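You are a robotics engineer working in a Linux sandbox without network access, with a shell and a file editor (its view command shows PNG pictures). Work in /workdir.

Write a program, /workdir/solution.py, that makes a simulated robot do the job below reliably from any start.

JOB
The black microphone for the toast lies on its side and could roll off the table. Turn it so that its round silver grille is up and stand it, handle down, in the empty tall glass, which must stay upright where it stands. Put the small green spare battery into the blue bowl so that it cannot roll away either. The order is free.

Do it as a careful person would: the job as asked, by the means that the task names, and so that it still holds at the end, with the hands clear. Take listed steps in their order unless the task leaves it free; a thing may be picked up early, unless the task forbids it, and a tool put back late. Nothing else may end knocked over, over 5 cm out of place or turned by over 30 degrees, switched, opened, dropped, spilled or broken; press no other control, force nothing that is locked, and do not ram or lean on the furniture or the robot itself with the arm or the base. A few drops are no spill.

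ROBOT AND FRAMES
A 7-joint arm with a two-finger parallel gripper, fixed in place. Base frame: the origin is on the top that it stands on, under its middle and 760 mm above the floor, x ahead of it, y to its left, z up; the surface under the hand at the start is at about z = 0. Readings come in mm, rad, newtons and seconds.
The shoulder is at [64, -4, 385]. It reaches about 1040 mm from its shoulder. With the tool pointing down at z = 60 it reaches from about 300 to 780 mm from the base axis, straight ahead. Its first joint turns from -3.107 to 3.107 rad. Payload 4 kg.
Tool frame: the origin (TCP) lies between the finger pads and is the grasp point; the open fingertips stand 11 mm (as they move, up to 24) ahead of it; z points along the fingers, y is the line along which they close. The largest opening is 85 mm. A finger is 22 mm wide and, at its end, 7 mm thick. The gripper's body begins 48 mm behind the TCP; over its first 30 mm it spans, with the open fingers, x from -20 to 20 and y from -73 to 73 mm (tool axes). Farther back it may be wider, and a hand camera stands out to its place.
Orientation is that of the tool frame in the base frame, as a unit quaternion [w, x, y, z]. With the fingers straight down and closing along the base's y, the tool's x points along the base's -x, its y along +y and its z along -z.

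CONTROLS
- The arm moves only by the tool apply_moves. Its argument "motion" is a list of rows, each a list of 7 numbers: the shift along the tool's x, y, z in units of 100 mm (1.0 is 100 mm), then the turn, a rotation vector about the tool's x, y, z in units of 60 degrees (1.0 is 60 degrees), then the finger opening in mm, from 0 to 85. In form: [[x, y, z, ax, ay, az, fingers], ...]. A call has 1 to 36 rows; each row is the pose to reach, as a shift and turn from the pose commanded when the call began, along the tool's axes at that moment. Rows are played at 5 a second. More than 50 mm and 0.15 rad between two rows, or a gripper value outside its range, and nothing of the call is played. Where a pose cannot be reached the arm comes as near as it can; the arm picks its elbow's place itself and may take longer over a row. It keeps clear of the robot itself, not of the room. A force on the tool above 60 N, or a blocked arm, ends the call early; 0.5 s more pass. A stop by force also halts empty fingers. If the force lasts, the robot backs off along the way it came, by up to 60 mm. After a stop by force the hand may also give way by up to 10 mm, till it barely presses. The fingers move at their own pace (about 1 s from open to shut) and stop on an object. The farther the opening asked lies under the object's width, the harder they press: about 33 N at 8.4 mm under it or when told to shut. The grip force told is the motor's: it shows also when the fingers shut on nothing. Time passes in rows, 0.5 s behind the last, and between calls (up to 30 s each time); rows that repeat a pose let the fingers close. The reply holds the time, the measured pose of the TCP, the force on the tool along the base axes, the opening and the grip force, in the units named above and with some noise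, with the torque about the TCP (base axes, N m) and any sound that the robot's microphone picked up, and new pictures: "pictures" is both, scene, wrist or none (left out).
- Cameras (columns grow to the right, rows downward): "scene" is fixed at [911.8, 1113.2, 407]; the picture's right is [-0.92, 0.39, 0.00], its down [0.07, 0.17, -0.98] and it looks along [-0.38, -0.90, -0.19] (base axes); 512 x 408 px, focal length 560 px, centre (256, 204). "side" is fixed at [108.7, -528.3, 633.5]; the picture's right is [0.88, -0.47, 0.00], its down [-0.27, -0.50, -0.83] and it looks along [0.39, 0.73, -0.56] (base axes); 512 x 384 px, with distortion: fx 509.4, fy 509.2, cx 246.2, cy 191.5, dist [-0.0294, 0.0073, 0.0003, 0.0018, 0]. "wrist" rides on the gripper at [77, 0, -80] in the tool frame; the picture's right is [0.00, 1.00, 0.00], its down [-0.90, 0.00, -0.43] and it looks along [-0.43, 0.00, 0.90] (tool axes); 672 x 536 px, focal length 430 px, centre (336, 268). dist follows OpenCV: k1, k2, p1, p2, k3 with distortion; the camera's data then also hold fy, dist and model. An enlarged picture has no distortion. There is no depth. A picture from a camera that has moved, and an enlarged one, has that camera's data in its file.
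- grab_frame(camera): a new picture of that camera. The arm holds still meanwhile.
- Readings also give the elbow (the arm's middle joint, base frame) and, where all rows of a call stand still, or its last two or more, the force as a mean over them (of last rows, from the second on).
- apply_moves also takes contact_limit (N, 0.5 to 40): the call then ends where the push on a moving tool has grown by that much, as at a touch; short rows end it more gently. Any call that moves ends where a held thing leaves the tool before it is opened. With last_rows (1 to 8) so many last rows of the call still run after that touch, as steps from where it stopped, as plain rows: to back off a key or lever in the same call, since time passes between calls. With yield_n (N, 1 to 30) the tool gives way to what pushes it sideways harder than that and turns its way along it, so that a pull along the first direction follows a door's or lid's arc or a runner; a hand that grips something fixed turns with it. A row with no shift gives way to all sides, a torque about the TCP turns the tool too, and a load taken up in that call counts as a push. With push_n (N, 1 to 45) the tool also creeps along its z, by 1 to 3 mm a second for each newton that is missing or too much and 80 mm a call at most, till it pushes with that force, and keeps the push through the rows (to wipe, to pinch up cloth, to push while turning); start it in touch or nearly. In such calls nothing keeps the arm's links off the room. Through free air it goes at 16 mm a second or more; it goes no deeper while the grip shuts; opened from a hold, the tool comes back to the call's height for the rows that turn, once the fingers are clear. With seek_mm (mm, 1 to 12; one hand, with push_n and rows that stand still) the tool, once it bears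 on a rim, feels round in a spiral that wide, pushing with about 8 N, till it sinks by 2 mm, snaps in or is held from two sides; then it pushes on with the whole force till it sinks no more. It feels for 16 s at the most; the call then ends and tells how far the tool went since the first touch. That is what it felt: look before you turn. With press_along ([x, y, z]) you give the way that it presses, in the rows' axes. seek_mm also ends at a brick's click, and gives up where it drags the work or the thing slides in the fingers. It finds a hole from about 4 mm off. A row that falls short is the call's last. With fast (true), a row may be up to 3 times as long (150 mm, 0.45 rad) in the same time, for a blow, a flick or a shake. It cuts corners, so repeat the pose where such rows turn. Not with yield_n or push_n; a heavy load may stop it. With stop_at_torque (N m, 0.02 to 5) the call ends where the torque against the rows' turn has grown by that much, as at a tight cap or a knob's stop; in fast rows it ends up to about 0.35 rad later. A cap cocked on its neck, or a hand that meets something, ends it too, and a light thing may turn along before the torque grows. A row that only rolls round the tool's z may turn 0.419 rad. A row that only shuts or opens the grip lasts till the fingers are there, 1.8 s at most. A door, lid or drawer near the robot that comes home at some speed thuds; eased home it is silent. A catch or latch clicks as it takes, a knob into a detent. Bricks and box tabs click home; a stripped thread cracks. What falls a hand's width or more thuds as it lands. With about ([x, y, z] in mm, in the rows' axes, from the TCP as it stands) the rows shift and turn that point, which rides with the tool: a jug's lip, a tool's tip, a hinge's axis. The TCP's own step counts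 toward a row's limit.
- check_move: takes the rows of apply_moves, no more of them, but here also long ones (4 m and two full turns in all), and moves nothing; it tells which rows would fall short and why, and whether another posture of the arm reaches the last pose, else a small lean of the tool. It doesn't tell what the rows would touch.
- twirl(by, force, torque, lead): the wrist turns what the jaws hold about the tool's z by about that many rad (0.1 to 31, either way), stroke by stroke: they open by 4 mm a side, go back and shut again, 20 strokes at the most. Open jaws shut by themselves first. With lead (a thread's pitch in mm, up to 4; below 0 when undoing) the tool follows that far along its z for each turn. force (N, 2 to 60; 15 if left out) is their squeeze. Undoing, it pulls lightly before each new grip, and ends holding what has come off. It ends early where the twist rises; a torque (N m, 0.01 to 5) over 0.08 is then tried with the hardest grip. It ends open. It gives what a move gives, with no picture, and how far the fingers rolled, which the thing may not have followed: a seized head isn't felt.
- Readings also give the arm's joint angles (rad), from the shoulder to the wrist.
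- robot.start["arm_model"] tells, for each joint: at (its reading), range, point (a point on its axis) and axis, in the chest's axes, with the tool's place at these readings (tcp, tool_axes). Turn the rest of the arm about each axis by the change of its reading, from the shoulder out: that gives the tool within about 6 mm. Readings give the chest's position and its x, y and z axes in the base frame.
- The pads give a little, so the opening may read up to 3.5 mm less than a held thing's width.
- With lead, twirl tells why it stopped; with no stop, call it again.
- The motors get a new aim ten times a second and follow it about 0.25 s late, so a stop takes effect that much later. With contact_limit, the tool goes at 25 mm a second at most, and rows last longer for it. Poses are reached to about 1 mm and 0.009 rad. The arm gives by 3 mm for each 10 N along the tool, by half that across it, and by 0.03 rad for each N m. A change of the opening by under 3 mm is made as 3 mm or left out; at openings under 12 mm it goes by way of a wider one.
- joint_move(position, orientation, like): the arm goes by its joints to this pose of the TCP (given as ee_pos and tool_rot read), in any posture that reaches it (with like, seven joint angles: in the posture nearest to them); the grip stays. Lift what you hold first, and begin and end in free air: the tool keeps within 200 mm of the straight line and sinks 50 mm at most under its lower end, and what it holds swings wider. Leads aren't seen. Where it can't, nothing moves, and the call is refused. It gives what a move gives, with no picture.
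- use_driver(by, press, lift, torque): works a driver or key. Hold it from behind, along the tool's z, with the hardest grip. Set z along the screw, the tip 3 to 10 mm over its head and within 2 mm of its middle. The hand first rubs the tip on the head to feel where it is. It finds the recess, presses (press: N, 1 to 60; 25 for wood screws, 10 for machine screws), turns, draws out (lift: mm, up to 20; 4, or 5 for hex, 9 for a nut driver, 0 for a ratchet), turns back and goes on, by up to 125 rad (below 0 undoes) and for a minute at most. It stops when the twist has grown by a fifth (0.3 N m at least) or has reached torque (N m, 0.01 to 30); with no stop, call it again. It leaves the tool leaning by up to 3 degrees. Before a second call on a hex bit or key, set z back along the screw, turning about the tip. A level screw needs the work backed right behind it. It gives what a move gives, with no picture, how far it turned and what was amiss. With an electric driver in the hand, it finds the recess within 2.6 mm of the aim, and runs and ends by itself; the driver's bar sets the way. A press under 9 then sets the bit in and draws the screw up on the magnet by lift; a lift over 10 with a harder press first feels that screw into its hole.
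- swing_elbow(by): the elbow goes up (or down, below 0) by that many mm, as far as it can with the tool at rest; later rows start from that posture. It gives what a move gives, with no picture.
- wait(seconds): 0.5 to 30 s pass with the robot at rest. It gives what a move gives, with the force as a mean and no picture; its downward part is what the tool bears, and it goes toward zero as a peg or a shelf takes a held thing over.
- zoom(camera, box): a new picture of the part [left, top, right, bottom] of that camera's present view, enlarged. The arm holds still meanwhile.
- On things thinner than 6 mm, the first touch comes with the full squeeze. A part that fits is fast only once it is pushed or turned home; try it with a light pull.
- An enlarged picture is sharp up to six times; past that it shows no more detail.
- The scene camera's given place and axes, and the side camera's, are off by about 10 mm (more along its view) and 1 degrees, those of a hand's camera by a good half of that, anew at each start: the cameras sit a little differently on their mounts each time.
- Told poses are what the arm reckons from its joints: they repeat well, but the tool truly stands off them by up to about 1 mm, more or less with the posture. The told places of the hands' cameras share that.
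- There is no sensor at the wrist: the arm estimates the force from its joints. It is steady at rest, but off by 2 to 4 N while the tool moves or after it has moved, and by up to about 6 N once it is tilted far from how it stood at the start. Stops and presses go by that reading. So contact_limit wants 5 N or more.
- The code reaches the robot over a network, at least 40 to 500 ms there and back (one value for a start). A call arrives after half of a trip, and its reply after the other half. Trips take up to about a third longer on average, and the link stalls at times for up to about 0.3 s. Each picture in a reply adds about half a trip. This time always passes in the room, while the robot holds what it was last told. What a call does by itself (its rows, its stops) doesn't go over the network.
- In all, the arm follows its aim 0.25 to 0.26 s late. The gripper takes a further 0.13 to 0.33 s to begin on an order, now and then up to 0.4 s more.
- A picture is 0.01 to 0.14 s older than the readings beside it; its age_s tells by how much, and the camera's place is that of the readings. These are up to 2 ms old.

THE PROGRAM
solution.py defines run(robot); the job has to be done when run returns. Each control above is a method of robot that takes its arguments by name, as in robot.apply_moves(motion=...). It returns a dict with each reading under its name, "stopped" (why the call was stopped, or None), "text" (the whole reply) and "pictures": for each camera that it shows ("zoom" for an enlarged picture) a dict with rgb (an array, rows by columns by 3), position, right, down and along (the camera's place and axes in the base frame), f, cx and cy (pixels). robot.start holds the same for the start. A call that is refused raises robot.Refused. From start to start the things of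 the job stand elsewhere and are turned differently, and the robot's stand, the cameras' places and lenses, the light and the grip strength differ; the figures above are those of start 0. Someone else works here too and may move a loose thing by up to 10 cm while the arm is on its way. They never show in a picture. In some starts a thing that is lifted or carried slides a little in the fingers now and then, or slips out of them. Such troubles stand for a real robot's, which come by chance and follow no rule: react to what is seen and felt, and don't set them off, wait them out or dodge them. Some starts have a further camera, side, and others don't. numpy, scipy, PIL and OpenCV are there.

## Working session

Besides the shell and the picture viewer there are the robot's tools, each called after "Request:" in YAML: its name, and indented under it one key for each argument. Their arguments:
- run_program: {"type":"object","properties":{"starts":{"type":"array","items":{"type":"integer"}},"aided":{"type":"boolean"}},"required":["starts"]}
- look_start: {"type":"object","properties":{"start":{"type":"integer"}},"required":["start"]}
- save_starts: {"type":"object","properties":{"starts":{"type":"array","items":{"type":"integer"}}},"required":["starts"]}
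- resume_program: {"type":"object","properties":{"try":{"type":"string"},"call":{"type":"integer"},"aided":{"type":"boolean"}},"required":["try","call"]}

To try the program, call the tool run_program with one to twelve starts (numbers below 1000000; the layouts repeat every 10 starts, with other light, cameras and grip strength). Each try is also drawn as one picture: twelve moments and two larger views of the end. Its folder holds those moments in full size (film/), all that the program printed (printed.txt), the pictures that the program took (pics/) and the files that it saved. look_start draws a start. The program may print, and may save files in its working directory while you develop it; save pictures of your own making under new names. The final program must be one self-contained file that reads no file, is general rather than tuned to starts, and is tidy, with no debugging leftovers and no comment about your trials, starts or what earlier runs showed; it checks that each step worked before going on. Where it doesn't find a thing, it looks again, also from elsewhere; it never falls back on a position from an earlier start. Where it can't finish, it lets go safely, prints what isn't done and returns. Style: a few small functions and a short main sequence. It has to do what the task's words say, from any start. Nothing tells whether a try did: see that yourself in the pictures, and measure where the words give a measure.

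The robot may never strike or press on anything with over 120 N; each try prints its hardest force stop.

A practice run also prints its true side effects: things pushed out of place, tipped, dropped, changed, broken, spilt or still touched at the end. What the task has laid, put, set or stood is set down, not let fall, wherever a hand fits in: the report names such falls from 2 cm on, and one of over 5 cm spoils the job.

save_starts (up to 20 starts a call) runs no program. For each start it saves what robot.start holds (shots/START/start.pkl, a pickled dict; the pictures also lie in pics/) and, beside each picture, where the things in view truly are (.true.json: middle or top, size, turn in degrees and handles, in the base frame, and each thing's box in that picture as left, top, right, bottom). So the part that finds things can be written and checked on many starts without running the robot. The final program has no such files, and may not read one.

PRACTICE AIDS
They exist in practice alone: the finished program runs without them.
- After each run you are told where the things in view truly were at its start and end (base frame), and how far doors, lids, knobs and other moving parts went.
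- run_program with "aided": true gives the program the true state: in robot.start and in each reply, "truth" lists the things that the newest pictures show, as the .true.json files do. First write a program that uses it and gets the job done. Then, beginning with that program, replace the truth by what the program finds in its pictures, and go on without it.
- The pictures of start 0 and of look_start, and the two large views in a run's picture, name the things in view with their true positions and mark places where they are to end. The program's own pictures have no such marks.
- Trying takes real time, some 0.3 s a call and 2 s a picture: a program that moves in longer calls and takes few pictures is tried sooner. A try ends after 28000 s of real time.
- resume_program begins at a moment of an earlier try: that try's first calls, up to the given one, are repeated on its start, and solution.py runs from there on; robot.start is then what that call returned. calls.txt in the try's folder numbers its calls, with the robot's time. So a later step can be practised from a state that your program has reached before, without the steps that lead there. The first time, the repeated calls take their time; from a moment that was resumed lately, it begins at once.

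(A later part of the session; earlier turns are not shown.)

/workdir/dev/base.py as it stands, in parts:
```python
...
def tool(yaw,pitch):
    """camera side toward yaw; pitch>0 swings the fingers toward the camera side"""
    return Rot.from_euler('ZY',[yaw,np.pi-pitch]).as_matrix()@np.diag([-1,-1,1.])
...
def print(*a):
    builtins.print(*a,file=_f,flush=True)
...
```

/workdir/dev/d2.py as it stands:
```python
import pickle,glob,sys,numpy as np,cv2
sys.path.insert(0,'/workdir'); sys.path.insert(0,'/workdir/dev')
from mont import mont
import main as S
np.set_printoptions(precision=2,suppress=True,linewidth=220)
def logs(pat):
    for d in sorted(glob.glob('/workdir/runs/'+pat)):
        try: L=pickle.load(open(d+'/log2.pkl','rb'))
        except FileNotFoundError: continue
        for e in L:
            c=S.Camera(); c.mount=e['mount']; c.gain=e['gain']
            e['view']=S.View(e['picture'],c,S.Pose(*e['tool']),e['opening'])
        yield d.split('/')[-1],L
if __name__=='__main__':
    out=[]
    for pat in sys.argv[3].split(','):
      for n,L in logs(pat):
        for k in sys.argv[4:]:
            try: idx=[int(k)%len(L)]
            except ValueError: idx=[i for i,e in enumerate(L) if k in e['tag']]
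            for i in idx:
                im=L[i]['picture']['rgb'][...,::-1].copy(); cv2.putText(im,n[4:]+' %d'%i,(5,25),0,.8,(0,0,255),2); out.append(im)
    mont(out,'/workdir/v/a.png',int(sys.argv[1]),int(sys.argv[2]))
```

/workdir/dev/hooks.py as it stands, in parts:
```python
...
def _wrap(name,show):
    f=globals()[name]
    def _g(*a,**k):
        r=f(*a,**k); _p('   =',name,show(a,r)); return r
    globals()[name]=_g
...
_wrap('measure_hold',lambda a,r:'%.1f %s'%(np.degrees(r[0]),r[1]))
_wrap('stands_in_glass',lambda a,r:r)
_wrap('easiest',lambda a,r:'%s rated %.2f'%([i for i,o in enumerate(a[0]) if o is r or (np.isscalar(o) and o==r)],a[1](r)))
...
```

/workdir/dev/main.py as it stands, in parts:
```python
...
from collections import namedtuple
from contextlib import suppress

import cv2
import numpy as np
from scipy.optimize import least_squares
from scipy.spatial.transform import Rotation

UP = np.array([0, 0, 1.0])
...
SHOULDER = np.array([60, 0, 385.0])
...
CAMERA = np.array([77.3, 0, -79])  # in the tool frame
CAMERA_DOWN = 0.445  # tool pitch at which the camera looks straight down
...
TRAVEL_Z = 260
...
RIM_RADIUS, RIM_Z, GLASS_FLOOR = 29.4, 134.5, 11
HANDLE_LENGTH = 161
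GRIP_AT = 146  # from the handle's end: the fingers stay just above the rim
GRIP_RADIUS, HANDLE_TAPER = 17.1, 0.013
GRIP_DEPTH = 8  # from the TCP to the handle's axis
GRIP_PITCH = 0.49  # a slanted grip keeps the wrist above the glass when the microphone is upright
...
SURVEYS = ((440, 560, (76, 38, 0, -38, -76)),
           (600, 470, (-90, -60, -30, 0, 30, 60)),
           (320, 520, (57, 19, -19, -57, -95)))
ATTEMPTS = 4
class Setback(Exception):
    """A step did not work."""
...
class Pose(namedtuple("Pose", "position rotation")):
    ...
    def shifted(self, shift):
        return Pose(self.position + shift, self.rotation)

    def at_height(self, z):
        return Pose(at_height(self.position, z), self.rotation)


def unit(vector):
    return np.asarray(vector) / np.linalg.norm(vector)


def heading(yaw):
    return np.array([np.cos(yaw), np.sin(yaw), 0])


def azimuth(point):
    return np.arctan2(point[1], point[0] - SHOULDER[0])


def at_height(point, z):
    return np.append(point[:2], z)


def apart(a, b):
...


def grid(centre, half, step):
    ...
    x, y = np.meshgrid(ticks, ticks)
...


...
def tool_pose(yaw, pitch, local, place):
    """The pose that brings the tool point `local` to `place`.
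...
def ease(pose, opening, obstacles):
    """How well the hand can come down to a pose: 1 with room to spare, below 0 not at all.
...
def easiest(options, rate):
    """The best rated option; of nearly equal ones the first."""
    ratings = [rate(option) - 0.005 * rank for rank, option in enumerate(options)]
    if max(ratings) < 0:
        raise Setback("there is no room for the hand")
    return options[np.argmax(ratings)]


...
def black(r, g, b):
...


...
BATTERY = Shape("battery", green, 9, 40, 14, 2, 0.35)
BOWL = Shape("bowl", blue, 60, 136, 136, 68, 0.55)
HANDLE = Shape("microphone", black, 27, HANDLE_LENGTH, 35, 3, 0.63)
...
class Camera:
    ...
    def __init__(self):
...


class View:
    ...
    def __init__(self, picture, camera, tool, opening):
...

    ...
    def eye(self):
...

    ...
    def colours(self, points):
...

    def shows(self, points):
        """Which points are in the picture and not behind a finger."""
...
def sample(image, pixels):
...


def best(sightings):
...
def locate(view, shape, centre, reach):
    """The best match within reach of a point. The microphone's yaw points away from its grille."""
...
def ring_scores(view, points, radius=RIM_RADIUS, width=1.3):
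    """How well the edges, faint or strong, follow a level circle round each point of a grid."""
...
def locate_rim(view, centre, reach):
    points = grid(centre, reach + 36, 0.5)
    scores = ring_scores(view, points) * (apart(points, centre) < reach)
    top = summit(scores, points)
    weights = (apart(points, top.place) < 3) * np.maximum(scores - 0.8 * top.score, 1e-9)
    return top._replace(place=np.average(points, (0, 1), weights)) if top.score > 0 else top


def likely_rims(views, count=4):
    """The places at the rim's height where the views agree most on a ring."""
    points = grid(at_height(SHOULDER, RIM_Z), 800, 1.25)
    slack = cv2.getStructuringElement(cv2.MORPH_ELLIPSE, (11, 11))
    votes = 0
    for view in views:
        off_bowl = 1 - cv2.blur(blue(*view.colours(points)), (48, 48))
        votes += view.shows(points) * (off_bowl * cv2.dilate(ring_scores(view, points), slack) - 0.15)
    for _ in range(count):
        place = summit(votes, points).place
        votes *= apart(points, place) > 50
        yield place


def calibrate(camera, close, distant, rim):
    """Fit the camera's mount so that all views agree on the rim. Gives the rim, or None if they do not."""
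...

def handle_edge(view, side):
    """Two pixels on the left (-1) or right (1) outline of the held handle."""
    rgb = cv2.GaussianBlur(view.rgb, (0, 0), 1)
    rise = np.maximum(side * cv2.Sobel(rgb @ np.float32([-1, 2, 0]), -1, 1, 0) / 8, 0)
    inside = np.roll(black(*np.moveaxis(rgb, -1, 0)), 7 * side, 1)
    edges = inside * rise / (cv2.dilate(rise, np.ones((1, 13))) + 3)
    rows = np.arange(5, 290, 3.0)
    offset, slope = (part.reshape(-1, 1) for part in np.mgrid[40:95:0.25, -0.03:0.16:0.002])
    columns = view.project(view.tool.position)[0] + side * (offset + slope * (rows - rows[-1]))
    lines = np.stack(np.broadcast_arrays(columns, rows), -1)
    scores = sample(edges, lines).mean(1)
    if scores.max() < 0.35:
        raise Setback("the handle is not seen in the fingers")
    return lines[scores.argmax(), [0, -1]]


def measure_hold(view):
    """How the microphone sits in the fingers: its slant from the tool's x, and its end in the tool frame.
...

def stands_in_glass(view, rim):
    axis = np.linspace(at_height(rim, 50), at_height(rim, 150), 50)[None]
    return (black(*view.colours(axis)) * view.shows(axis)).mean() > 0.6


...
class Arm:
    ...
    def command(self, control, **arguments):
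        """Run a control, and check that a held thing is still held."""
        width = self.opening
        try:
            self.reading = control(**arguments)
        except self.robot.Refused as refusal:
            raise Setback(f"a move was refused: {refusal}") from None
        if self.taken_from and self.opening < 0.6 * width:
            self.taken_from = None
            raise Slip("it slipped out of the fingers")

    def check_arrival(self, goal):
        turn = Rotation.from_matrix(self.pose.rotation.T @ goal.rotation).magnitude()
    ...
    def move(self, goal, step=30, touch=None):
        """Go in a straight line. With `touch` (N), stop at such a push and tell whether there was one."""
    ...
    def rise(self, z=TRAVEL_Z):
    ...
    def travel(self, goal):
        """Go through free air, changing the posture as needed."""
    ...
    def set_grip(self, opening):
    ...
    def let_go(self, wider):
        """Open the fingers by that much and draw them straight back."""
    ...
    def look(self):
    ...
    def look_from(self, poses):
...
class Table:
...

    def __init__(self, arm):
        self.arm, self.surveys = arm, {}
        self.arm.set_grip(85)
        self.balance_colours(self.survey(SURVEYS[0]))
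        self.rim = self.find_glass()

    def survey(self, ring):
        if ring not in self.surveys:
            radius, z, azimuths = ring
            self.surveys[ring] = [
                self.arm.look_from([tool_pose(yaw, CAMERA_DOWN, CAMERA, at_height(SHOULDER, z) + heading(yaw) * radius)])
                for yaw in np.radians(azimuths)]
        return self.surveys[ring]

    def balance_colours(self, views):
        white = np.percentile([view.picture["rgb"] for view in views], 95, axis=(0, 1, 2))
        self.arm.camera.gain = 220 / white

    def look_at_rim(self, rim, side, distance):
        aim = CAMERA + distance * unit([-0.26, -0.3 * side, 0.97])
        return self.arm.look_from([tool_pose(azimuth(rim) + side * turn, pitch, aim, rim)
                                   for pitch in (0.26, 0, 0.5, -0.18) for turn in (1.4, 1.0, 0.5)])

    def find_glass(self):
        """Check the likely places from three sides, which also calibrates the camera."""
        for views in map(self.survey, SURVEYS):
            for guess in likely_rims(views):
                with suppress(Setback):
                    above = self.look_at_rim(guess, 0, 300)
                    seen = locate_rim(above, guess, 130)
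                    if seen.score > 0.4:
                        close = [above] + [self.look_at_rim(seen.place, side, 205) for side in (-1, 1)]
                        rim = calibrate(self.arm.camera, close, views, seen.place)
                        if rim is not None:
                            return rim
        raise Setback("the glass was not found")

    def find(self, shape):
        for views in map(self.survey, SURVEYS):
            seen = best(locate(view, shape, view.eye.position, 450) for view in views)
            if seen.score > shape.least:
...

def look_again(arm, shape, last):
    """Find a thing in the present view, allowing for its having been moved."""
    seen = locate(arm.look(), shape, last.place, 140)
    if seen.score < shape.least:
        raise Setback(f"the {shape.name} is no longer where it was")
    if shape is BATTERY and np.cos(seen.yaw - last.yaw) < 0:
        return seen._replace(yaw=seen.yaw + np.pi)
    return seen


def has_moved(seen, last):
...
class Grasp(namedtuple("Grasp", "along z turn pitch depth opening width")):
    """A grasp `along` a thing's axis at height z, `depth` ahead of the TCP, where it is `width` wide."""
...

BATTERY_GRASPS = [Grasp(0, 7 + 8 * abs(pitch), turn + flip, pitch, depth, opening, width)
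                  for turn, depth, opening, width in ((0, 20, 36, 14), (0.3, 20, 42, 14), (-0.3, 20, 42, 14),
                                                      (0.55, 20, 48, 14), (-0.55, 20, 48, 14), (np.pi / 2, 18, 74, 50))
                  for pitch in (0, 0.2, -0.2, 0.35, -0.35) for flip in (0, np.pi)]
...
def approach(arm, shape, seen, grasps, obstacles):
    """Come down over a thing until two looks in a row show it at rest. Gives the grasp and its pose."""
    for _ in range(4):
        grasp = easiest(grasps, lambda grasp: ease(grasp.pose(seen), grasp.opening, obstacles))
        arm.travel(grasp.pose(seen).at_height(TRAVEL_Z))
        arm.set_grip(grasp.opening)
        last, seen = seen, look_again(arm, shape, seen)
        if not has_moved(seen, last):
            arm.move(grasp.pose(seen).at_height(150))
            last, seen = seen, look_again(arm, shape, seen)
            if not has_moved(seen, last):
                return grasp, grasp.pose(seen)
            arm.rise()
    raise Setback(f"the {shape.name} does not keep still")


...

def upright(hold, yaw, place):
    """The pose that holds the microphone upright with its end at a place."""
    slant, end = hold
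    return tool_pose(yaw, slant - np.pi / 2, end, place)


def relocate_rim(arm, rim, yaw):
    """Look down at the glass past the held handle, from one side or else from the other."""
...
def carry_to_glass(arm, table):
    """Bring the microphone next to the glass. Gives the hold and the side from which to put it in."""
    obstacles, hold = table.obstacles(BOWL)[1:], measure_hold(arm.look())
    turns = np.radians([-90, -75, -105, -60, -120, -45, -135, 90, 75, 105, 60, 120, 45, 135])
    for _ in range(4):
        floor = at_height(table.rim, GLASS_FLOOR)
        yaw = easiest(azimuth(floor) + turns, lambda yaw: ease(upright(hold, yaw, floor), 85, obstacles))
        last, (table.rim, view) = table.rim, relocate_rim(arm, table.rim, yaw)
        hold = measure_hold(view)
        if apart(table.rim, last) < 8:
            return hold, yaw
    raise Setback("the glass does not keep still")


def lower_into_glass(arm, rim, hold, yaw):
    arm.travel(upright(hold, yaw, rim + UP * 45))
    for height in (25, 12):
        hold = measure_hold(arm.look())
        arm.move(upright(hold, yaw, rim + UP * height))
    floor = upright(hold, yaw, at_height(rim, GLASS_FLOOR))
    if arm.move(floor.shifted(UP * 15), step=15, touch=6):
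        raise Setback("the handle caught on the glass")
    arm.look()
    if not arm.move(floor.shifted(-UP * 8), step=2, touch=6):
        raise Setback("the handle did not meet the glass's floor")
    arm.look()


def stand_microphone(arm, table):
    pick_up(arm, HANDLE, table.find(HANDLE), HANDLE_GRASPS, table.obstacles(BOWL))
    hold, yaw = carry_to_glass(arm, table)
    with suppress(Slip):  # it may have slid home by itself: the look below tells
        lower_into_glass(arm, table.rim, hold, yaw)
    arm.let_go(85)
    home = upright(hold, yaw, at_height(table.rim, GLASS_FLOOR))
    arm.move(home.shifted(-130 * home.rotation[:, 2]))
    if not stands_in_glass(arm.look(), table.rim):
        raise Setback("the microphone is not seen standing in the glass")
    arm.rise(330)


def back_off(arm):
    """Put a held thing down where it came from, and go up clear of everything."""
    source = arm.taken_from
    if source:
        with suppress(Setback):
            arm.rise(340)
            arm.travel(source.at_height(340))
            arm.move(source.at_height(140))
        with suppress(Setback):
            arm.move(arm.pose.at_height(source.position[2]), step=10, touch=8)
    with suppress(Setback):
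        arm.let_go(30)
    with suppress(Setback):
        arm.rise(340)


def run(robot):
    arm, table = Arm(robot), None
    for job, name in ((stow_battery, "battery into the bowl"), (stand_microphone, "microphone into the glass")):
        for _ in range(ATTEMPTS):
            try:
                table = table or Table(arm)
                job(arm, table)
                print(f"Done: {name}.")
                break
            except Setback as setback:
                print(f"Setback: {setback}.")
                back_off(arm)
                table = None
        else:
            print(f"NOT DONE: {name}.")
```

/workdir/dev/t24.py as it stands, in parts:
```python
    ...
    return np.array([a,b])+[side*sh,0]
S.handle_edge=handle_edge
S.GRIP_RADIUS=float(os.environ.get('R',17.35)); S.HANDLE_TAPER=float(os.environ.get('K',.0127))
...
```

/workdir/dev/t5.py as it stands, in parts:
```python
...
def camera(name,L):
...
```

```bash
cd /workdir && cp dev/main.py dev/main_v1.py && python3 - <<'E'
s=open('dev/main.py').read()
def rep(a,b):
    global s
    assert s.count(a)==1,(s.count(a),a)
    s=s.replace(a,b)
rep("from contextlib import suppress\n","from contextlib import suppress\nfrom functools import cache\n")
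rep("from scipy.spatial.transform","from scipy.signal import find_peaks\nfrom scipy.spatial.transform")
rep("GRIP_RADIUS, HANDLE_TAPER = 17.1, 0.013","GRIP_RADIUS, HANDLE_TAPER = 17.25, 0.0127")
rep("""    ratings = [rate(option) - 0.005 * rank for rank, option in enumerate(options)]
    if max(ratings) < 0:
        raise Setback("there is no room for the hand")
    return options[np.argmax(ratings)]
""","""    ratings = np.array([rate(option) for option in options])
    if ratings.max() < 0:
        raise Setback("there is no room for the hand")
    return options[np.argmax(ratings * np.linspace(1, 0.8, len(options)))]
""")
rep("""    points = grid(centre, reach + 36, 0.5)
    scores = ring_scores(view, points) * (apart(points, centre) < reach)
""","""    points = grid(centre, reach + 38, 0.5)
    scores = np.max([ring_scores(view, points, RIM_RADIUS * scale) for scale in (0.96, 1, 1.04)], 0)
    scores *= apart(points, centre) < reach
""")
rep("def likely_rims(views, count=4):","def likely_rims(views, count):")
rep('''def handle_edge(view, side):
    """Two pixels on the left (-1) or right (1) outline of the held handle."""
''','''def dark_edge(view, side):
    """The row of pixels where the held handle's black ends on the left (-1) or right (1)."""
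''')
rep("""    return lines[scores.argmax(), [0, -1]]
""",'''    return lines[scores.argmax()]


def handle_edge(view, side):
    """Two pixels on the handle's outline, which may lie beyond the black: a glancing facet looks light."""
    lines = dark_edge(view, side) + np.arange(-2, 14, 0.25)[:, None, None] * [side, 0]
    slopes = np.linalg.norm(cv2.Sobel(cv2.GaussianBlur(view.rgb, (0, 0), 0.6), -1, 1, 0), axis=2)
    profile = np.median(sample(slopes, lines), 1)
    peaks, _ = find_peaks(profile[:-20], height=2 * profile[-12:].mean(), distance=4)
    return lines[max(peaks, default=8), [0, -1]]
''')
rep('''def stands_in_glass(view, rim):
    axis = np.linspace(at_height(rim, 50), at_height(rim, 150), 50)[None]
    return (black(*view.colours(axis)) * view.shows(axis)).mean() > 0.6
''','''def in_glass(view, rim):
    """Whether a view from the side shows the rim, with the handle upright in it."""
    axis = np.linspace(rim - UP * 10, rim + UP * 20, 50)[None]
    return locate_rim(view, rim, 8).score > 0.2 and black(*view.colours(axis)).mean() > 0.5
''')
rep("""        width = self.opening
        try:
            self.reading = control(**arguments)
        except self.robot.Refused as refusal:
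            raise Setback(f"a move was refused: {refusal}") from None
        if self.taken_from and self.opening < 0.6 * width:
""","""        try:
            self.reading = control(**arguments)
        except self.robot.Refused as refusal:
            raise Setback(f"a move was refused: {refusal}") from None
        if self.taken_from and self.reading["stopped"]:  # give emptied fingers the time to shut
            self.reading = {**self.robot.wait(seconds=1), "stopped": self.reading["stopped"]}
        if self.taken_from and self.opening < 8:
""")
a=s.index("    def __init__(self, arm):\n        self.arm, self.surveys"); b=s.index("def look_again")
s=s[:a]+'''    def __init__(self, arm):
        self.arm = arm
        self.arm.set_grip(85)
        self.balance_colours(self.survey(SURVEYS[0]))
        self.rim = self.find_glass()

    @cache
    def survey(self, ring):
        radius, z, azimuths = ring
        places = [at_height(SHOULDER, z) + heading(yaw) * radius for yaw in np.radians(azimuths)]
        return [self.arm.look_from([tool_pose(azimuth(place), CAMERA_DOWN, CAMERA, place)]) for place in places]

    @cache
    def sighting(self, shape, ring):
        return best(locate(view, shape, view.eye.position, 450) for view in self.survey(ring))

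    def balance_colours(self, views):
        white = np.percentile([view.picture["rgb"] for view in views], 95, axis=(0, 1, 2))
        self.arm.camera.gain = 220 / white

    def look_at_rim(self, rim, side, distance):
        aim = CAMERA + distance * unit([-0.26, -0.3 * side, 0.97])
        return self.arm.look_from([tool_pose(azimuth(rim) + side * turn, pitch, aim, rim)
                                   for pitch in (0.26, 0, 0.5, -0.18) for turn in (1.4, 1.0, 0.5)])

    def find_glass(self):
        """Check the likely places from three sides, which also calibrates the camera."""
        views = []
        for ring, count in zip(SURVEYS, (1, 3, 6)):
            views += self.survey(ring)
            for guess in likely_rims(views, count):
                with suppress(Setback):
                    above = self.look_at_rim(guess, 0, 320)
                    seen = locate_rim(above, guess, 130)
                    if seen.score > 0.4:
                        close = [above] + [self.look_at_rim(seen.place, side, 240) for side in (-1, 1)]
                        rim = calibrate(self.arm.camera, close, views, seen.place)
                        if rim is not None:
                            return rim
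        raise Setback("the glass was not found")

    def find(self, shape):
        for ring in SURVEYS:
            if self.sighting(shape, ring).score > shape.least:
                return self.sighting(shape, ring)
        raise Setback(f"the {shape.name} was not found")

    def obstacles(self, *shapes):
        """The glass and those of the given things that the overview shows, as upright cylinders."""
        cylinders = [(*self.rim, RIM_RADIUS + 2)]
        for shape in shapes:
            seen = self.sighting(shape, SURVEYS[0])
            if seen.score > shape.least:
                cylinders += ([(*seen.place, shape.width / 2)] if shape is BOWL else
                              [(*at_height(seen.place + heading(seen.yaw) * along, 50), 25)
                               for along in range(-115, 80, 20)])
        return cylinders


'''+s[b:]
rep('''def look_again(arm, shape, last):
    """Find a thing in the present view, allowing for its having been moved."""
    seen = locate(arm.look(), shape, last.place, 140)
''','''def find_again(view, shape, last):
    """Find a thing in a new view, allowing for its having been moved."""
    seen = locate(view, shape, last.place, 140)
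''')
a=s.index("BATTERY_GRASPS ="); b=s.index("def upright(")
s=s[:a]+'''BATTERY_GRASPS = [Grasp(0, 7 + 8 * abs(pitch), turn + flip, pitch, 20, 36 + 22 * abs(turn), 14)
                  for turn in (0, 0.3, -0.3, 0.55, -0.55) for pitch in (0, 0.25, -0.25, 0.5, 0.7)
                  for flip in (0, np.pi)]
BATTERY_GRASPS += [Grasp(0, 7 + 8 * abs(pitch), turn, pitch, 18, 74, 50)  # end to end
                   for pitch in (0, 0.25, -0.25, 0.5) for turn in (np.pi / 2, -np.pi / 2)]
HANDLE_GRASPS = [Grasp(HANDLE_LENGTH / 2 - GRIP_AT, 23, turn, GRIP_PITCH, GRIP_DEPTH, 70, 36)
                 for turn in (0, 0.15, -0.15, 0.3, -0.3)]


def approach(arm, shape, seen, grasps, obstacles):
    """Come down over a thing until two looks in a row show it at rest. Gives the grasp and its pose."""
    def rate(grasp):
        return ease(grasp.pose(seen), grasp.opening, obstacles)

    for _ in range(ATTEMPTS):
        grasp = easiest(grasps, rate)
        arm.travel(grasp.pose(seen).at_height(TRAVEL_Z))
        arm.set_grip(grasp.opening)
        last, seen = seen, find_again(arm.look(), shape, seen)
        if not has_moved(seen, last) and rate(grasp) >= 0:
            arm.move(grasp.pose(seen).at_height(150))
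            last, seen = seen, find_again(arm.look(), shape, seen)
            if not has_moved(seen, last):
                return grasp, grasp.pose(seen)
            arm.rise()
    raise Setback(f"the {shape.name} does not keep still")


def pick_up(arm, shape, seen, grasps, obstacles):
    grasp, pose = approach(arm, shape, seen, grasps, obstacles)
    arm.move(pose.shifted(UP * 50))
    arm.move(pose, step=10, touch=10)
    arm.set_grip(0)
    if abs(arm.opening - grasp.width) > 4:
        raise Setback(f"the fingers missed the {shape.name}")
    arm.taken_from = arm.pose
    arm.move(arm.pose.shifted(UP * 20), step=5)
    arm.rise()
    return grasp


def carry_to_bowl(arm, bowl, grasp, obstacles):
    """Bring the battery over the bowl, about level. Gives the bowl and the pose that is just below its floor."""
    def bottom(way):
        turn, pitch = way
        return tool_pose(azimuth(bowl.place) + turn, pitch, UP * grasp.depth, at_height(bowl.place, 0))

    ways = [(turn, pitch) for pitch in (min(grasp.pitch, 0.25), 0, 0.25, 0.4) for turn in (0, -0.8, 0.8, -1.6, 1.6)]
    for _ in range(ATTEMPTS):
        way = easiest(ways, lambda way: ease(bottom(way), grasp.width + 16, obstacles))
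        arm.travel(bottom(way).at_height(TRAVEL_Z))
        last, bowl = bowl, find_again(arm.look(), BOWL, bowl)
        if not has_moved(bowl, last):
            return bowl, bottom(way)
    raise Setback("the bowl does not keep still")


def lower_into_bowl(arm, bottom):
    arm.move(bottom.shifted(UP * 85))
    if arm.move(bottom.shifted(UP * 35), step=10, touch=6):
        raise Setback("the hand caught on the bowl")
    if not arm.move(bottom, step=3, touch=6):
        raise Setback("the battery did not meet the bowl's floor")


def in_bowl(battery, bowl):
    return apart(battery.place, bowl.place) < 50


def stow_battery(arm, table):
    bowl, battery = table.find(BOWL), table.find(BATTERY)
    if in_bowl(battery, bowl):
        return
    grasp = pick_up(arm, BATTERY, battery, BATTERY_GRASPS, table.obstacles(BOWL, HANDLE))
    bowl, bottom = carry_to_bowl(arm, bowl, grasp, table.obstacles())
    lower_into_bowl(arm, bottom)
    arm.let_go(16)
    arm.move(bottom.at_height(TRAVEL_Z))
    view = arm.look()
    if not in_bowl(find_again(view, BATTERY, bowl), find_again(view, BOWL, bowl)):
        raise Setback("the battery is not in the bowl")


'''+s[b:]
rep("""    for _ in range(4):
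        floor = at_height(table.rim, GLASS_FLOOR)""","""    for _ in range(ATTEMPTS):
        floor = at_height(table.rim, GLASS_FLOOR)""")
rep("""        last, (table.rim, view) = table.rim, relocate_rim(arm, table.rim, yaw)
        hold = measure_hold(view)
        if apart(table.rim, last) < 8:
            return hold, yaw
""","""        rim, view = relocate_rim(arm, table.rim, yaw)
        hold = measure_hold(view)
        if apart(rim, table.rim) < 5:
            return hold, yaw
        table.rim = rim
""")
rep("""    if arm.move(floor.shifted(UP * 15), step=15, touch=6):
        raise Setback("the handle caught on the glass")
    arm.look()
    if not arm.move(floor.shifted(-UP * 8), step=2, touch=6):
        raise Setback("the handle did not meet the glass's floor")
    arm.look()
""","""    if arm.move(floor.shifted(UP * 35), step=15, touch=6):
        raise Setback("the handle caught on the glass")
    if not in_glass(arm.look(), rim):
        raise Setback("the handle is not seen in the glass")
    if not arm.move(floor.shifted(-UP * 8), step=2, touch=6):
        raise Setback("the handle did not meet the glass's floor")
""")
rep("if not stands_in_glass(arm.look(), table.rim):","if not in_glass(arm.look(), table.rim):")
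rep("""            arm.move(source.at_height(140))
        with suppress(Setback):
""","""            arm.move(source.at_height(140))
    if arm.taken_from:
        with suppress(Setback):
""")
open('dev/main.py','w').write(s)
h=open('dev/hooks.py').read()
h=h.replace("_wrap('stands_in_glass'","_wrap('in_glass'")
open('dev/hooks.py','w').write(h)
E
cd dev && cat > t28.py <<'E'
from d2 import *
from main import *
for n,L in logs('00[78]_*'):
    g=at_height(np.array(L[-1]['T']['glass']['top']),134.5)
    o=[]
    for i in (-3,-1):
        v=L[i]['view']
        for lo,hi in((-10,20),(5,25),(-60,15)):
            axis = np.linspace(g + UP * lo, g + UP * hi, 50)[None]
            o.append('%.2f'%black(*v.colours(axis)).mean())
        o.append('ring %.2f |'%locate_rim(v,g,8).score)
    print(n,*o)
E
python3 t28.py; sed -i 's/^S.handle_edge=handle_edge//; s/^S.GRIP_RADIUS.*//; s/; SH=\[\]/; SH=[0,0]/' t24.py; python3 t24.py | tail -16 | sed 's/\[ 0.00  0.00\]//g'
```

```text
007_start0 0.90 1.00 0.98 ring 0.31 | 0.96 1.00 0.96 ring 0.41 |
007_start1 0.90 0.98 0.96 ring 0.27 | 0.99 1.00 0.94 ring 0.37 |
008_start22 0.99 1.00 0.96 ring 0.43 | 1.00 1.00 0.94 ring 0.57 |
008_start23 0.90 1.00 0.96 ring 0.34 | 0.96 1.00 0.96 ring 0.42 |
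008_start24 0.92 1.00 0.96 ring 0.30 | 0.90 0.99 0.96 ring 0.41 |
008_start25 0.90 1.00 0.96 ring 0.31 | 0.92 1.00 0.96 ring 0.38 |
008_start26 0.82 0.93 0.94 ring 0.32 | 0.72 0.79 0.90 ring 0.39 |
008_start27 0.90 1.00 0.96 ring 0.31 | 1.00 1.00 0.96 ring 0.42 |
008_start28 0.87 0.97 0.94 ring 0.31 | 0.96 0.99 0.96 ring 0.40 |
008_start29 0.90 1.00 0.96 ring 0.31 | 0.94 1.00 0.96 ring 0.41 |
008_start30 0.90 0.97 0.98 ring 0.33 | 0.94 0.99 0.96 ring 0.44 |
008_start31 0.89 0.96 0.96 ring 0.29 | 0.92 0.99 0.95 ring 0.36 |
008_start34 0.91 1.00 0.97 ring 0.35 | 0.93 1.00 0.96 ring 0.41 |
008_start35 0.92 1.00 0.97 ring 0.31 | 0.94 1.00 0.96 ring 0.36 |
start0   30.7   1.2  | 30.5   0.8  | 30.1   1.2  | 30.6   0.8 
start1   30.0   1.3  | 34.6   0.4  | 29.2   4.2  | 29.3   4.0 
start22  47.5   1.7  | 46.2   0.0  | 44.9   3.3  | 45.6   0.5 
start23  30.7  -0.4  | 30.6   0.2  | 30.3   1.7  | 30.0   2.8 
start24  30.8  -2.7  | 30.8  -3.1  | 30.3  -2.3  | 29.9  -3.2 
start25  30.4  -1.0  | 29.9  -1.7  | 29.6  -1.2  | 29.8   2.3 
start26  31.0   1.5  | 30.9   3.7  | 31.8   1.0  | 31.8   1.2 
start27  34.4   0.5  | 38.2   0.0  | 35.6   2.7  | 35.6   2.0 
start28  30.8   1.9  | 31.2   0.9  | 31.1   2.0  | 31.1   1.1 
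start29  30.8   1.6  | 30.5   1.5  | 30.5   1.4  | 30.5   0.9 
start30  30.6   2.1  | 31.4   1.5  | 30.9   3.1  | 30.4   3.9 
start31  31.5  -0.4  | 31.4   0.2  | 30.7  -0.3  | 30.6  -0.5 
start34  31.2  -1.9  | 30.7   2.5  | 30.4   2.7  | 31.0  -3.1 
start35  30.6  -1.7  | 30.4   2.4  | 26.7   1.6  | 26.7  -1.3 
0.8180900837862364 1.839459640089272 4.245862522025178
```

```bash
cd /workdir/dev && cat > t29.py <<'E'
from d2 import *
from main import *
from scipy.ndimage import maximum_filter1d
data=[]
for n,L in logs('00[789]_*'):
    for i,e in enumerate(L):
        if any(k in e['tag'] for k in('carry_to_glass','lower_into_glass')) and i<len(L)-3:
            v=e['view']; c=(np.array(e['T']['microphone']['centre'])-v.tool.position)@v.tool.rotation
            P={}
            for side in(-1,1):
                lines = dark_edge(v, side) + np.arange(-2, 14, 0.25)[:, None, None] * [side, 0]
                slopes = np.linalg.norm(cv2.Sobel(cv2.GaussianBlur(v.rgb, (0, 0), 0.6), -1, 1, 0), axis=2)
                P[side]=(lines,np.median(sample(slopes, lines), 1))
            data.append((n,v,c,P))
def test(name,f):
    D=[]
    for n,v,c,P in data:
        S.handle_edge=lambda view,side:P[side][0][f(P[side][1]),[0,-1]]
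        sl,end=S.measure_hold(v); D.append((c-end)@[-np.sin(sl),0,np.cos(sl)])
    D=np.array(D); print(name,'%.2f %.2f %.1f %.1f'%(D.mean(),D.std(),D.min(),D.max()))
for h in (1.5,2,3):
  test('maxf %s'%h,lambda p:max(np.flatnonzero(((p==maximum_filter1d(p,7))&(p>h*p[-12:].mean()))[:-20]),default=8))
  for pr in (.3,.6,1):
    test('prom %s %s'%(h,pr),lambda p:max([k for k in find_peaks(p,height=h*p[-12:].mean(),prominence=pr*p[-12:].mean())[0] if k<44],default=8))
import matplotlib
E
python3 t29.py 2>&1 | grep -v "^ \|Trace\|Module"
```

```text
maxf 1.5 0.49 2.26 -3.2 7.8
prom 1.5 0.3 0.57 2.16 -3.2 7.8
prom 1.5 0.6 0.19 1.50 -3.2 3.9
prom 1.5 1 0.09 1.38 -3.2 2.1
maxf 2 0.11 1.57 -3.2 4.2
prom 2 0.3 0.28 1.61 -3.2 4.2
prom 2 0.6 0.19 1.50 -3.2 3.9
prom 2 1 0.09 1.38 -3.2 2.1
maxf 3 0.01 1.43 -3.2 2.1
prom 3 0.3 0.23 1.53 -3.2 3.9
prom 3 0.6 0.19 1.50 -3.2 3.9
prom 3 1 0.09 1.38 -3.2 2.1
```

```bash
cd /workdir && python3 - <<'E'
s=open('dev/main.py').read()
a="""    peaks, _ = find_peaks(profile[:-20], height=2 * profile[-12:].mean(), distance=4)
    return lines[max(peaks, default=8), [0, -1]]
"""
b="""    peaks, _ = find_peaks(profile, prominence=profile[shifts > 11].mean())
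    return lines[max(peaks[shifts[peaks] < 9], default=abs(shifts).argmin()), [0, -1]]
"""
assert a in s
s=s.replace(a,b)
a="""    lines = dark_edge(view, side) + np.arange(-2, 14, 0.25)[:, None, None] * [side, 0]
"""
b="""    shifts = np.arange(-2, 14, 0.25)
    lines = dark_edge(view, side) + shifts[:, None, None] * [side, 0]
"""
assert a in s
s=s.replace(a,b)
open('dev/main.py','w').write(s)
E
cat dev/main.py dev/hooks.py > solution.py; cd dev; python3 t24.py | tail -1
```

```text
0.088108343237045 1.3760454023069195 3.1531778944887097
```

Request:
run_program:
  starts: [32,42,44,45,41,47]
  aided: true

```text
start 32: the program ran to its end; ended at 155 s after 68 calls; force stops 0; side effects: none; picture: runs/009_start32/film.png
truly, at the start (base frame, mm): microphone middle [171.0, 396.0, 21.0], turned -135.0 degrees; glass top [321.0, 174.0, 11.0], turned 18.0 degrees; aa battery middle [225.0, 182.0, 7.0], turned -106.0 degrees; small bowl middle [460.0, 417.0, 31.0], turned -45.0 degrees; fork middle [-48.0, 473.0, 6.0], turned -43.0 degrees; sausage slice middle [-128.0, 291.0, 13.0], turned -45.0 degrees; soup spoon middle [164.0, 688.0, 7.0], turned -45.0 degrees; soup plate middle [-158.0, 296.0, 24.0], turned 44.0 degrees; glass charger plate middle [-156.0, 297.0, 10.0], turned 141.0 degrees; boiled egg half middle [-172.0, 284.0, 17.0], turned -53.0 degrees; tall glass middle [321.0, 174.0, 68.0], turned 18.0 degrees
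truly, at the end (base frame, mm): microphone middle [323.0, 174.0, 120.0], turned -138.0 degrees; glass top [321.0, 174.0, 11.0], turned 18.0 degrees; aa battery middle [451.0, 415.0, 11.0], turned 46.0 degrees; small bowl middle [460.0, 417.0, 31.0], turned -45.0 degrees; tall glass middle [321.0, 174.0, 68.0], turned 18.0 degrees; fork middle [639.0, 210.0, 6.0], turned 138.0 degrees
Setback: a move was refused: it found no way there; nothing moved.
Done: battery into the bowl.
Done: microphone into the glass.

start 42: the program ran to its end; ended at 154 s after 64 calls; force stops 0; side effects: none; picture: runs/009_start42/film.png
truly, at the start (base frame, mm): microphone middle [171.0, 396.0, 21.0], turned -135.0 degrees; glass top [321.0, 174.0, 11.0], turned 18.0 degrees; aa battery middle [225.0, 182.0, 7.0], turned -106.0 degrees; small bowl middle [459.0, 417.0, 31.0], turned -45.0 degrees; fork middle [-48.0, 473.0, 6.0], turned -43.0 degrees; sausage slice middle [-128.0, 291.0, 13.0], turned -45.0 degrees; soup plate middle [-158.0, 296.0, 24.0], turned 44.0 degrees; glass charger plate middle [-156.0, 297.0, 10.0], turned 141.0 degrees; boiled egg half middle [-173.0, 284.0, 17.0], turned -53.0 degrees; soup spoon middle [164.0, 688.0, 7.0], turned -45.0 degrees
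truly, at the end (base frame, mm): microphone middle [321.0, 174.0, 120.0], turned -137.0 degrees; glass top [321.0, 174.0, 11.0], turned 18.0 degrees; aa battery middle [460.0, 410.0, 11.0], turned 47.0 degrees; small bowl middle [459.0, 417.0, 31.0], turned -45.0 degrees; tall glass middle [321.0, 174.0, 68.0], turned 18.0 degrees; fork middle [639.0, 210.0, 6.0], turned 138.0 degrees
Done: battery into the bowl.
Done: microphone into the glass.

start 44: the program ran to its end; ended at 148 s after 64 calls; force stops 0; side effects: none; picture: runs/009_start44/film.png
truly, at the start (base frame, mm): microphone middle [451.0, 159.0, 21.0], turned 180.0 degrees; glass top [567.0, -352.0, 11.0], turned 101.0 degrees; aa battery middle [424.0, -275.0, 7.0], turned -108.0 degrees; small bowl middle [670.0, -30.0, 31.0], turned -90.0 degrees; tall glass middle [567.0, -352.0, 68.0], turned 101.0 degrees; fork middle [650.0, -303.0, 6.0], turned 93.0 degrees
truly, at the end (base frame, mm): microphone middle [568.0, -349.0, 120.0], turned 154.0 degrees; glass top [567.0, -352.0, 11.0], turned 101.0 degrees; aa battery middle [679.0, -23.0, 11.0], turned 177.0 degrees; small bowl middle [670.0, -30.0, 31.0], turned -90.0 degrees; tall glass middle [567.0, -352.0, 68.0], turned 101.0 degrees; fork middle [650.0, -303.0, 6.0], turned 93.0 degrees
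Done: battery into the bowl.
Done: microphone into the glass.

start 45: the program ran to its end; ended at 136 s after 64 calls; force stops 0; side effects: none; picture: runs/009_start45/film.png
truly, at the start (base frame, mm): microphone middle [451.0, 159.0, 21.0], turned 180.0 degrees; glass top [480.0, -303.0, 11.0], turned -105.0 degrees; aa battery middle [449.0, -99.0, 7.0], turned -97.0 degrees; small bowl middle [670.0, -30.0, 31.0], turned -90.0 degrees; soup spoon middle [653.0, 370.0, 7.0], turned -90.0 degrees; fork middle [351.0, 369.0, 6.0], turned -88.0 degrees
truly, at the end (base frame, mm): microphone middle [481.0, -304.0, 120.0], turned 154.0 degrees; glass top [480.0, -303.0, 11.0], turned -105.0 degrees; aa battery middle [677.0, -23.0, 11.0], turned 177.0 degrees; small bowl middle [670.0, -30.0, 31.0], turned -90.0 degrees; tall glass middle [480.0, -303.0, 68.0], turned -105.0 degrees; fork middle [650.0, -303.0, 6.0], turned 93.0 degrees
Done: battery into the bowl.
Done: microphone into the glass.

start 41: the program ran to its end; ended at 136 s after 64 calls; force stops 0; side effects: none; picture: runs/009_start41/film.png
truly, at the start (base frame, mm): microphone middle [451.0, 159.0, 21.0], turned 180.0 degrees; glass top [515.0, -263.0, 11.0], turned 82.0 degrees; aa battery middle [514.0, -189.0, 7.0], turned 72.0 degrees; small bowl middle [670.0, -30.0, 31.0], turned -90.0 degrees; tall glass middle [515.0, -263.0, 68.0], turned 82.0 degrees; fork middle [650.0, -303.0, 6.0], turned 93.0 degrees
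truly, at the end (base frame, mm): microphone middle [517.0, -262.0, 120.0], turned 159.0 degrees; glass top [515.0, -263.0, 11.0], turned 82.0 degrees; aa battery middle [667.0, -25.0, 11.0], turned -3.0 degrees; small bowl middle [670.0, -30.0, 31.0], turned -90.0 degrees; tall glass middle [515.0, -263.0, 68.0], turned 82.0 degrees; fork middle [650.0, -303.0, 6.0], turned 93.0 degrees
Done: battery into the bowl.
Done: microphone into the glass.

start 47: the program ran to its end; ended at 140 s after 64 calls; force stops 0; side effects: none; picture: runs/009_start47/film.png
truly, at the start (base frame, mm): microphone middle [431.0, -206.0, 21.0], turned 135.0 degrees; glass top [65.0, -255.0, 11.0], turned 82.0 degrees; aa battery middle [288.0, -536.0, 7.0], turned 62.0 degrees; small bowl middle [453.0, -495.0, 31.0], turned -135.0 degrees; tall glass middle [65.0, -255.0, 68.0], turned 82.0 degrees; fork middle [246.0, -674.0, 6.0], turned 48.0 degrees
truly, at the end (base frame, mm): microphone middle [68.0, -253.0, 120.0], turned 100.0 degrees; glass top [65.0, -255.0, 11.0], turned 82.0 degrees; aa battery middle [458.0, -488.0, 11.0], turned -51.0 degrees; small bowl middle [453.0, -495.0, 31.0], turned -135.0 degrees; tall glass middle [65.0, -255.0, 68.0], turned 82.0 degrees
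Done: battery into the bowl.
Done: microphone into the glass.
```

```bash
cd /workdir && grep -v "= locate \|locate_rim [25]" runs/009_start32/dbg.txt | cut -c1-175 | head -120; grep -n -i -B1 -A1 "refus\|no way" runs/009_start32/calls.txt | cut -c1-400
```

```text
1.0 set_grip [50.7, 456.1, 273.5] open 85.2 F [-0.1, 0.0, 0.3] q [ 1.5  0.5 -0.2  1.7  0.1  1.   1.5] 
   = easiest [0] rated 1.00
1.0 travel<look_from<survey [50.7, 456.1, 273.5] open 85.2 F [-0.1, 0.0, 0.3] q [ 1.5  0.5 -0.2  1.7  0.1  1.   1.5] 
2.0 set_grip<let_go<back_off [50.7, 456.0, 273.5] open 85.2 F [-0.1, -0.1, 0.3] q [ 1.5  0.5 -0.2  1.7  0.1  1.   1.5] 
4.4 move<let_go<back_off [50.5, 455.9, 404.2] open 85.2 F [-0.5, -3.0, -0.7] q [ 1.4  0.4 -0.3  1.4  0.1  1.4  1.5] 
5.4 set_grip [50.5, 455.9, 403.7] open 85.2 F [-0.5, -3.0, -0.6] q [ 1.4  0.4 -0.3  1.4  0.1  1.4  1.5] 
   = easiest [0] rated 1.00
10.2 travel<look_from<survey [157.7, 392.4, 455.1] open 85.2 F [0.3, -3.4, 0.5] q [ 1.3 -0.1 -0.   1.9  0.   0.9 -0. ] 
   look 0 look_from<survey
   = easiest [0] rated 1.00
12.8 travel<look_from<survey [378.8, 248.4, 455.5] open 85.2 F [-0.5, -0.9, -0.8] q [ 0.7 -0.1  0.1  1.9  0.   0.9  0. ] 
   look 1 look_from<survey
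   = easiest [0] rated 1.00
15.3 travel<look_from<survey [464.6, -0.9, 456.0] open 85.2 F [1.1, -1.4, 0.6] q [ 0.1 -0.1  0.1  1.9  0.   0.9 -0. ] 
   look 2 look_from<survey
   = easiest [0] rated 1.00
17.8 travel<look_from<survey [378.3, -248.8, 455.5] open 85.2 F [0.8, -2.3, 0.3] q [-0.7 -0.1  0.   1.9 -0.   0.9  0. ] 
   look 3 look_from<survey
   = easiest [0] rated 1.00
20.4 travel<look_from<survey [157.0, -392.2, 455.2] open 85.2 F [0.1, -2.1, 1.2] q [-1.3 -0.1  0.   1.9 -0.   0.9  0. ] 
   look 4 look_from<survey
   = easiest [3] rated 1.00
27.6 travel<look_from<look_at_rim<find_glass [328.1, 174.6, 364.4] open 85.2 F [1.4, -2.7, 1.0] q [ 0.6  0.1 -0.   1.9 -0.   1.1  0. ] 
   look 5 look_from<look_at_rim<find_glass
   = locate_rim 130 0.73 [318.3 172.  134.5] 0.0
   = easiest [0] rated 1.00
34.5 travel<look_from<look_at_rim<find_glass [330.8, 258.4, 268.3] open 85.2 F [1.8, -2.7, 0.8] q [ 1.   0.4  0.   1.9  0.3  0.9 -2. ] 
   look 6 look_from<look_at_rim<find_glass
   = easiest [0] rated 1.00
46.9 travel<look_from<look_at_rim<find_glass [403.0, 150.0, 268.7] open 85.2 F [0.5, -2.6, 0.5] q [ 0.2  0.4 -0.   1.9 -0.3  0.9  2. ] 
   look 7 look_from<look_at_rim<find_glass
   = calibrate [321.7 174.6 134.5] [ -1.1  -2.6 -13.2  -0.2   0.1  -0.2] true [321.0, 174.0, 11.0]
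   = easiest [39] rated 0.84
69.5 travel<approach<pick_up<stow_battery [223.5, 186.7, 260.0] open 85.2 F [0.9, -1.2, 1.1] q [ 1.6  0.6  0.5  2.   0.2  1.2 -2.6] 
71.1 set_grip<approach<pick_up<stow_battery [223.6, 186.7, 260.0] open 48.4 F [1.5, -0.7, 0.4] q [ 1.6  0.6  0.5  2.   0.2  1.2 -2.6] 
   look 8 approach<pick_up<stow_battery
72.8 move<approach<pick_up<stow_battery [218.5, 188.2, 150.3] open 48.4 F [1.7, -1.6, 0.3] q [ 1.6  0.8  0.4  2.1  0.1  0.9 -2.6] 
   look 9 approach<pick_up<stow_battery
74.3 move<pick_up<stow_battery [219.9, 188.1, 77.2] open 48.4 F [0.7, -1.0, 0.8] q [ 1.6  1.   0.4  2.   0.1  0.8 -2.6] 
76.9 move<pick_up<stow_battery [219.5, 188.7, 27.8] open 48.4 F [0.6, -1.1, 1.4] q [ 1.5  1.1  0.3  2.   0.1  0.7 -2.7] 
   TRUE aa battery [225. 182.   7.] -> [221. 183.   7.] -83.0 13
78.6 set_grip<pick_up<stow_battery [219.2, 188.5, 29.0] open 15.2 F [0.7, -0.5, 3.2] q [ 1.5  1.1  0.3  2.   0.1  0.7 -2.7] 
   TRUE aa battery [221. 183.   7.] -> [221. 183.  26.] -82.0 12
80.2 move<pick_up<stow_battery [219.3, 188.3, 48.2] open 14.8 F [2.6, -1.5, 0.7] q [ 1.5  1.1  0.3  2.   0.1  0.7 -2.6] 
   TRUE aa battery [221. 183.  26.] -> [221. 183. 239.] -82.0 12
82.4 move<rise<pick_up<stow_battery [219.3, 188.1, 260.6] open 14.8 F [1.6, -1.8, 0.4] q [ 1.6  0.5  0.5  2.   0.2  1.2 -2.6] 
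   = easiest [0] rated 1.00
   TRUE aa battery [221. 183. 239.] -> [453. 409. 238.] 39.0 28
90.7 travel<carry_to_bowl<stow_battery [456.6, 411.4, 259.8] open 14.8 F [0.0, -3.2, 0.6] q [ 0.8  0.6 -0.   1.6  0.   0.7 -0. ] 
   look 10 carry_to_bowl<stow_battery
   TRUE aa battery [453. 409. 238.] -> [454. 411.  82.] 39.0 27
92.6 move<lower_into_bowl<stow_battery [457.2, 414.1, 103.8] open 14.8 F [-0.5, -0.9, -1.0] q [ 0.8  0.9 -0.   1.7  0.   0.4 -0. ] 
   TRUE aa battery [454. 411.  82.] -> [454. 412.  33.] 39.0 27
95.2 move<lower_into_bowl<stow_battery [456.7, 414.7, 55.0] open 14.8 F [0.5, -1.2, 1.1] q [ 0.8  1.  -0.   1.7  0.   0.3 -0. ] 
   TRUE aa battery [454. 412.  33.] -> [454. 412.  12.] 45.0 20
99.3 move<lower_into_bowl<stow_battery [457.4, 414.9, 35.1] open 14.4 F [0.5, -2.2, -0.2] q [ 0.8  1.  -0.   1.7  0.   0.2 -0. ] stopped in row 10: the force on the tool chang
   TRUE aa battery [454. 412.  12.] -> [451. 415.  11.] 46.0 9
100.7 set_grip<let_go<stow_battery [457.4, 414.9, 35.0] open 30.0 F [0.5, -2.2, 0.0] q [ 0.8  1.  -0.   1.7  0.   0.2 -0. ] 
103.0 move<let_go<stow_battery [434.6, 391.1, 161.2] open 30.0 F [1.0, -2.2, 0.0] q [ 0.8  0.7 -0.   1.8  0.   0.4 -0. ] 
104.6 move<stow_battery [457.2, 415.0, 259.3] open 30.0 F [-1.1, -0.6, 0.2] q [ 0.8  0.6 -0.   1.6  0.   0.7 -0. ] 
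   look 11 stow_battery<<module>
   = easiest [0] rated 1.00
112.8 travel<approach<pick_up<stand_microphone [144.7, 424.0, 259.9] open 30.0 F [1.2, -1.2, 2.4] q [ 1.6  0.7  0.   1.5  0.3  1.4 -2.5] 
114.6 set_grip<approach<pick_up<stand_microphone [144.7, 424.0, 259.8] open 70.0 F [1.2, -1.1, 2.4] q [ 1.6  0.7  0.   1.5  0.3  1.4 -2.5] 
   look 12 approach<pick_up<stand_microphone
116.4 move<approach<pick_up<stand_microphone [141.9, 424.1, 150.0] open 70.0 F [0.3, -0.2, 0.6] q [ 1.6  0.9  0.   1.6  0.3  1.1 -2.6] 
   look 13 approach<pick_up<stand_microphone
117.9 move<pick_up<stand_microphone [142.6, 423.9, 79.6] open 70.0 F [1.5, -1.7, 2.1] q [ 1.6  1.   0.1  1.6  0.3  1.  -2.6] 
120.5 move<pick_up<stand_microphone [142.5, 424.2, 30.2] open 70.0 F [1.7, -3.2, 0.6] q [ 1.6  1.1  0.   1.5  0.4  0.9 -2.7] 
122.7 set_grip<pick_up<stand_microphone [142.6, 423.7, 31.0] open 35.2 F [2.3, -3.4, 2.2] q [ 1.6  1.1  0.   1.5  0.4  0.9 -2.7] 
   TRUE microphone [171. 395.  21.] -> [171. 395.  41.] -135.0 87
124.0 move<pick_up<stand_microphone [142.4, 423.7, 51.1] open 35.2 F [1.4, -1.6, -1.3] q [ 1.6  1.   0.   1.6  0.4  0.9 -2.7] 
   TRUE microphone [171. 395.  41.] -> [171. 395. 249.] -135.0 87
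126.0 move<rise<pick_up<stand_microphone [142.2, 423.6, 259.0] open 35.2 F [1.3, -2.5, -2.7] q [ 1.6  0.7  0.   1.5  0.3  1.4 -2.5] 
   look 14 carry_to_glass<stand_microphone
   = measure_hold 31.0 [124.4   0.   84.5]
   = easiest [0] rated 1.00
   = easiest [0] rated 1.00
   TRUE microphone [171. 395. 250.] -> [402. 271. 299.] -146.0 87
128.4 travel<look_from<relocate_rim<carry_to_glass [379.4, 304.5, 308.5] open 35.2 F [0.3, -1.6, -2.6] q [ 1.1  0.5  0.   1.6  0.4  1.3 -2.2] 
   look 15 look_from<relocate_rim<carry_to_glass<stand_microphone
   = locate_rim 8 0.73 [321.5 174.2 134.5] 0.0
   = measure_hold 30.7 [124.2  -0.   84.8]
   TRUE microphone [402. 271. 299.] -> [323. 173. 289.] -137.0 0
135.5 travel<lower_into_glass<stand_microphone [326.8, 166.5, 329.2] open 35.2 F [-0.1, -0.8, -4.4] q [-0.1  0.6 -0.   1.9 -0.7  1.5 -0.5] 
   look 16 lower_into_glass<stand_microphone
   = measure_hold 31.5 [123.5  -0.   85.9]
   TRUE microphone [323. 173. 289.] -> [322. 173. 270.] -138.0 1
136.5 move<lower_into_glass<stand_microphone [326.9, 167.0, 310.5] open 35.2 F [0.8, -2.2, -3.5] q [-0.1  0.6 -0.   1.9 -0.7  1.5 -0.5] 
   look 17 lower_into_glass<stand_microphone
   = measure_hold 31.3 [123.9   0.   85.2]
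   TRUE microphone [322. 173. 270.] -> [322. 174. 255.] -137.0 1
137.6 move<lower_into_glass<stand_microphone [326.6, 167.9, 295.8] open 35.2 F [-1.0, -2.7, -3.2] q [-0.1  0.6 -0.   1.9 -0.7  1.4 -0.4] 
   TRUE microphone [322. 174. 255.] -> [321. 175. 156.] -137.0 1
142.2 move<lower_into_glass<stand_microphone [325.3, 168.5, 196.1] open 35.2 F [-0.5, -1.1, -1.2] q [-0.1  0.9 -0.   2.  -0.7  1.2 -0.3] 
   look 18 lower_into_glass<stand_microphone
   = locate_rim 8 0.41 [323.8 171.5 134.5] 0.0
   = in_glass True
   TRUE microphone [321. 175. 156.] -> [322. 174. 121.] -138.0 1
148.7 move<lower_into_glass<stand_microphone [326.2, 167.9, 161.0] open 35.2 F [-0.3, -2.3, -1.6] q [-0.1  1.  -0.   2.  -0.8  1.2 -0.2] stopped in row 21: the force on the to
150.5 set_grip<let_go<stand_microphone [326.1, 167.1, 161.0] open 85.2 F [-3.0, -2.1, 0.8] q [-0.1  1.  -0.   2.  -0.8  1.2 -0.2] 
152.8 move<let_go<stand_microphone [387.8, 74.5, 228.2] open 85.2 F [-1.6, -0.6, 0.6] q [-0.3  0.9  0.1  1.7 -0.6  1.5 -0.3] 
153.6 move<stand_microphone [389.1, 74.3, 227.2] open 85.2 F [0.3, -1.2, 0.4] q [-0.3  0.9  0.1  1.7 -0.6  1.5 -0.3] 
   look 19 stand_microphone<<module>
   = locate_rim 8 0.37 [323.5 170.2 134.5] 0.0
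   = in_glass True
155.2 move<rise<stand_microphone [388.2, 73.8, 330.1] open 85.2 F [1.0, -2.7, -0.7] q [-0.3  0.7  0.1  1.6 -0.6  1.7 -0.5] 
```

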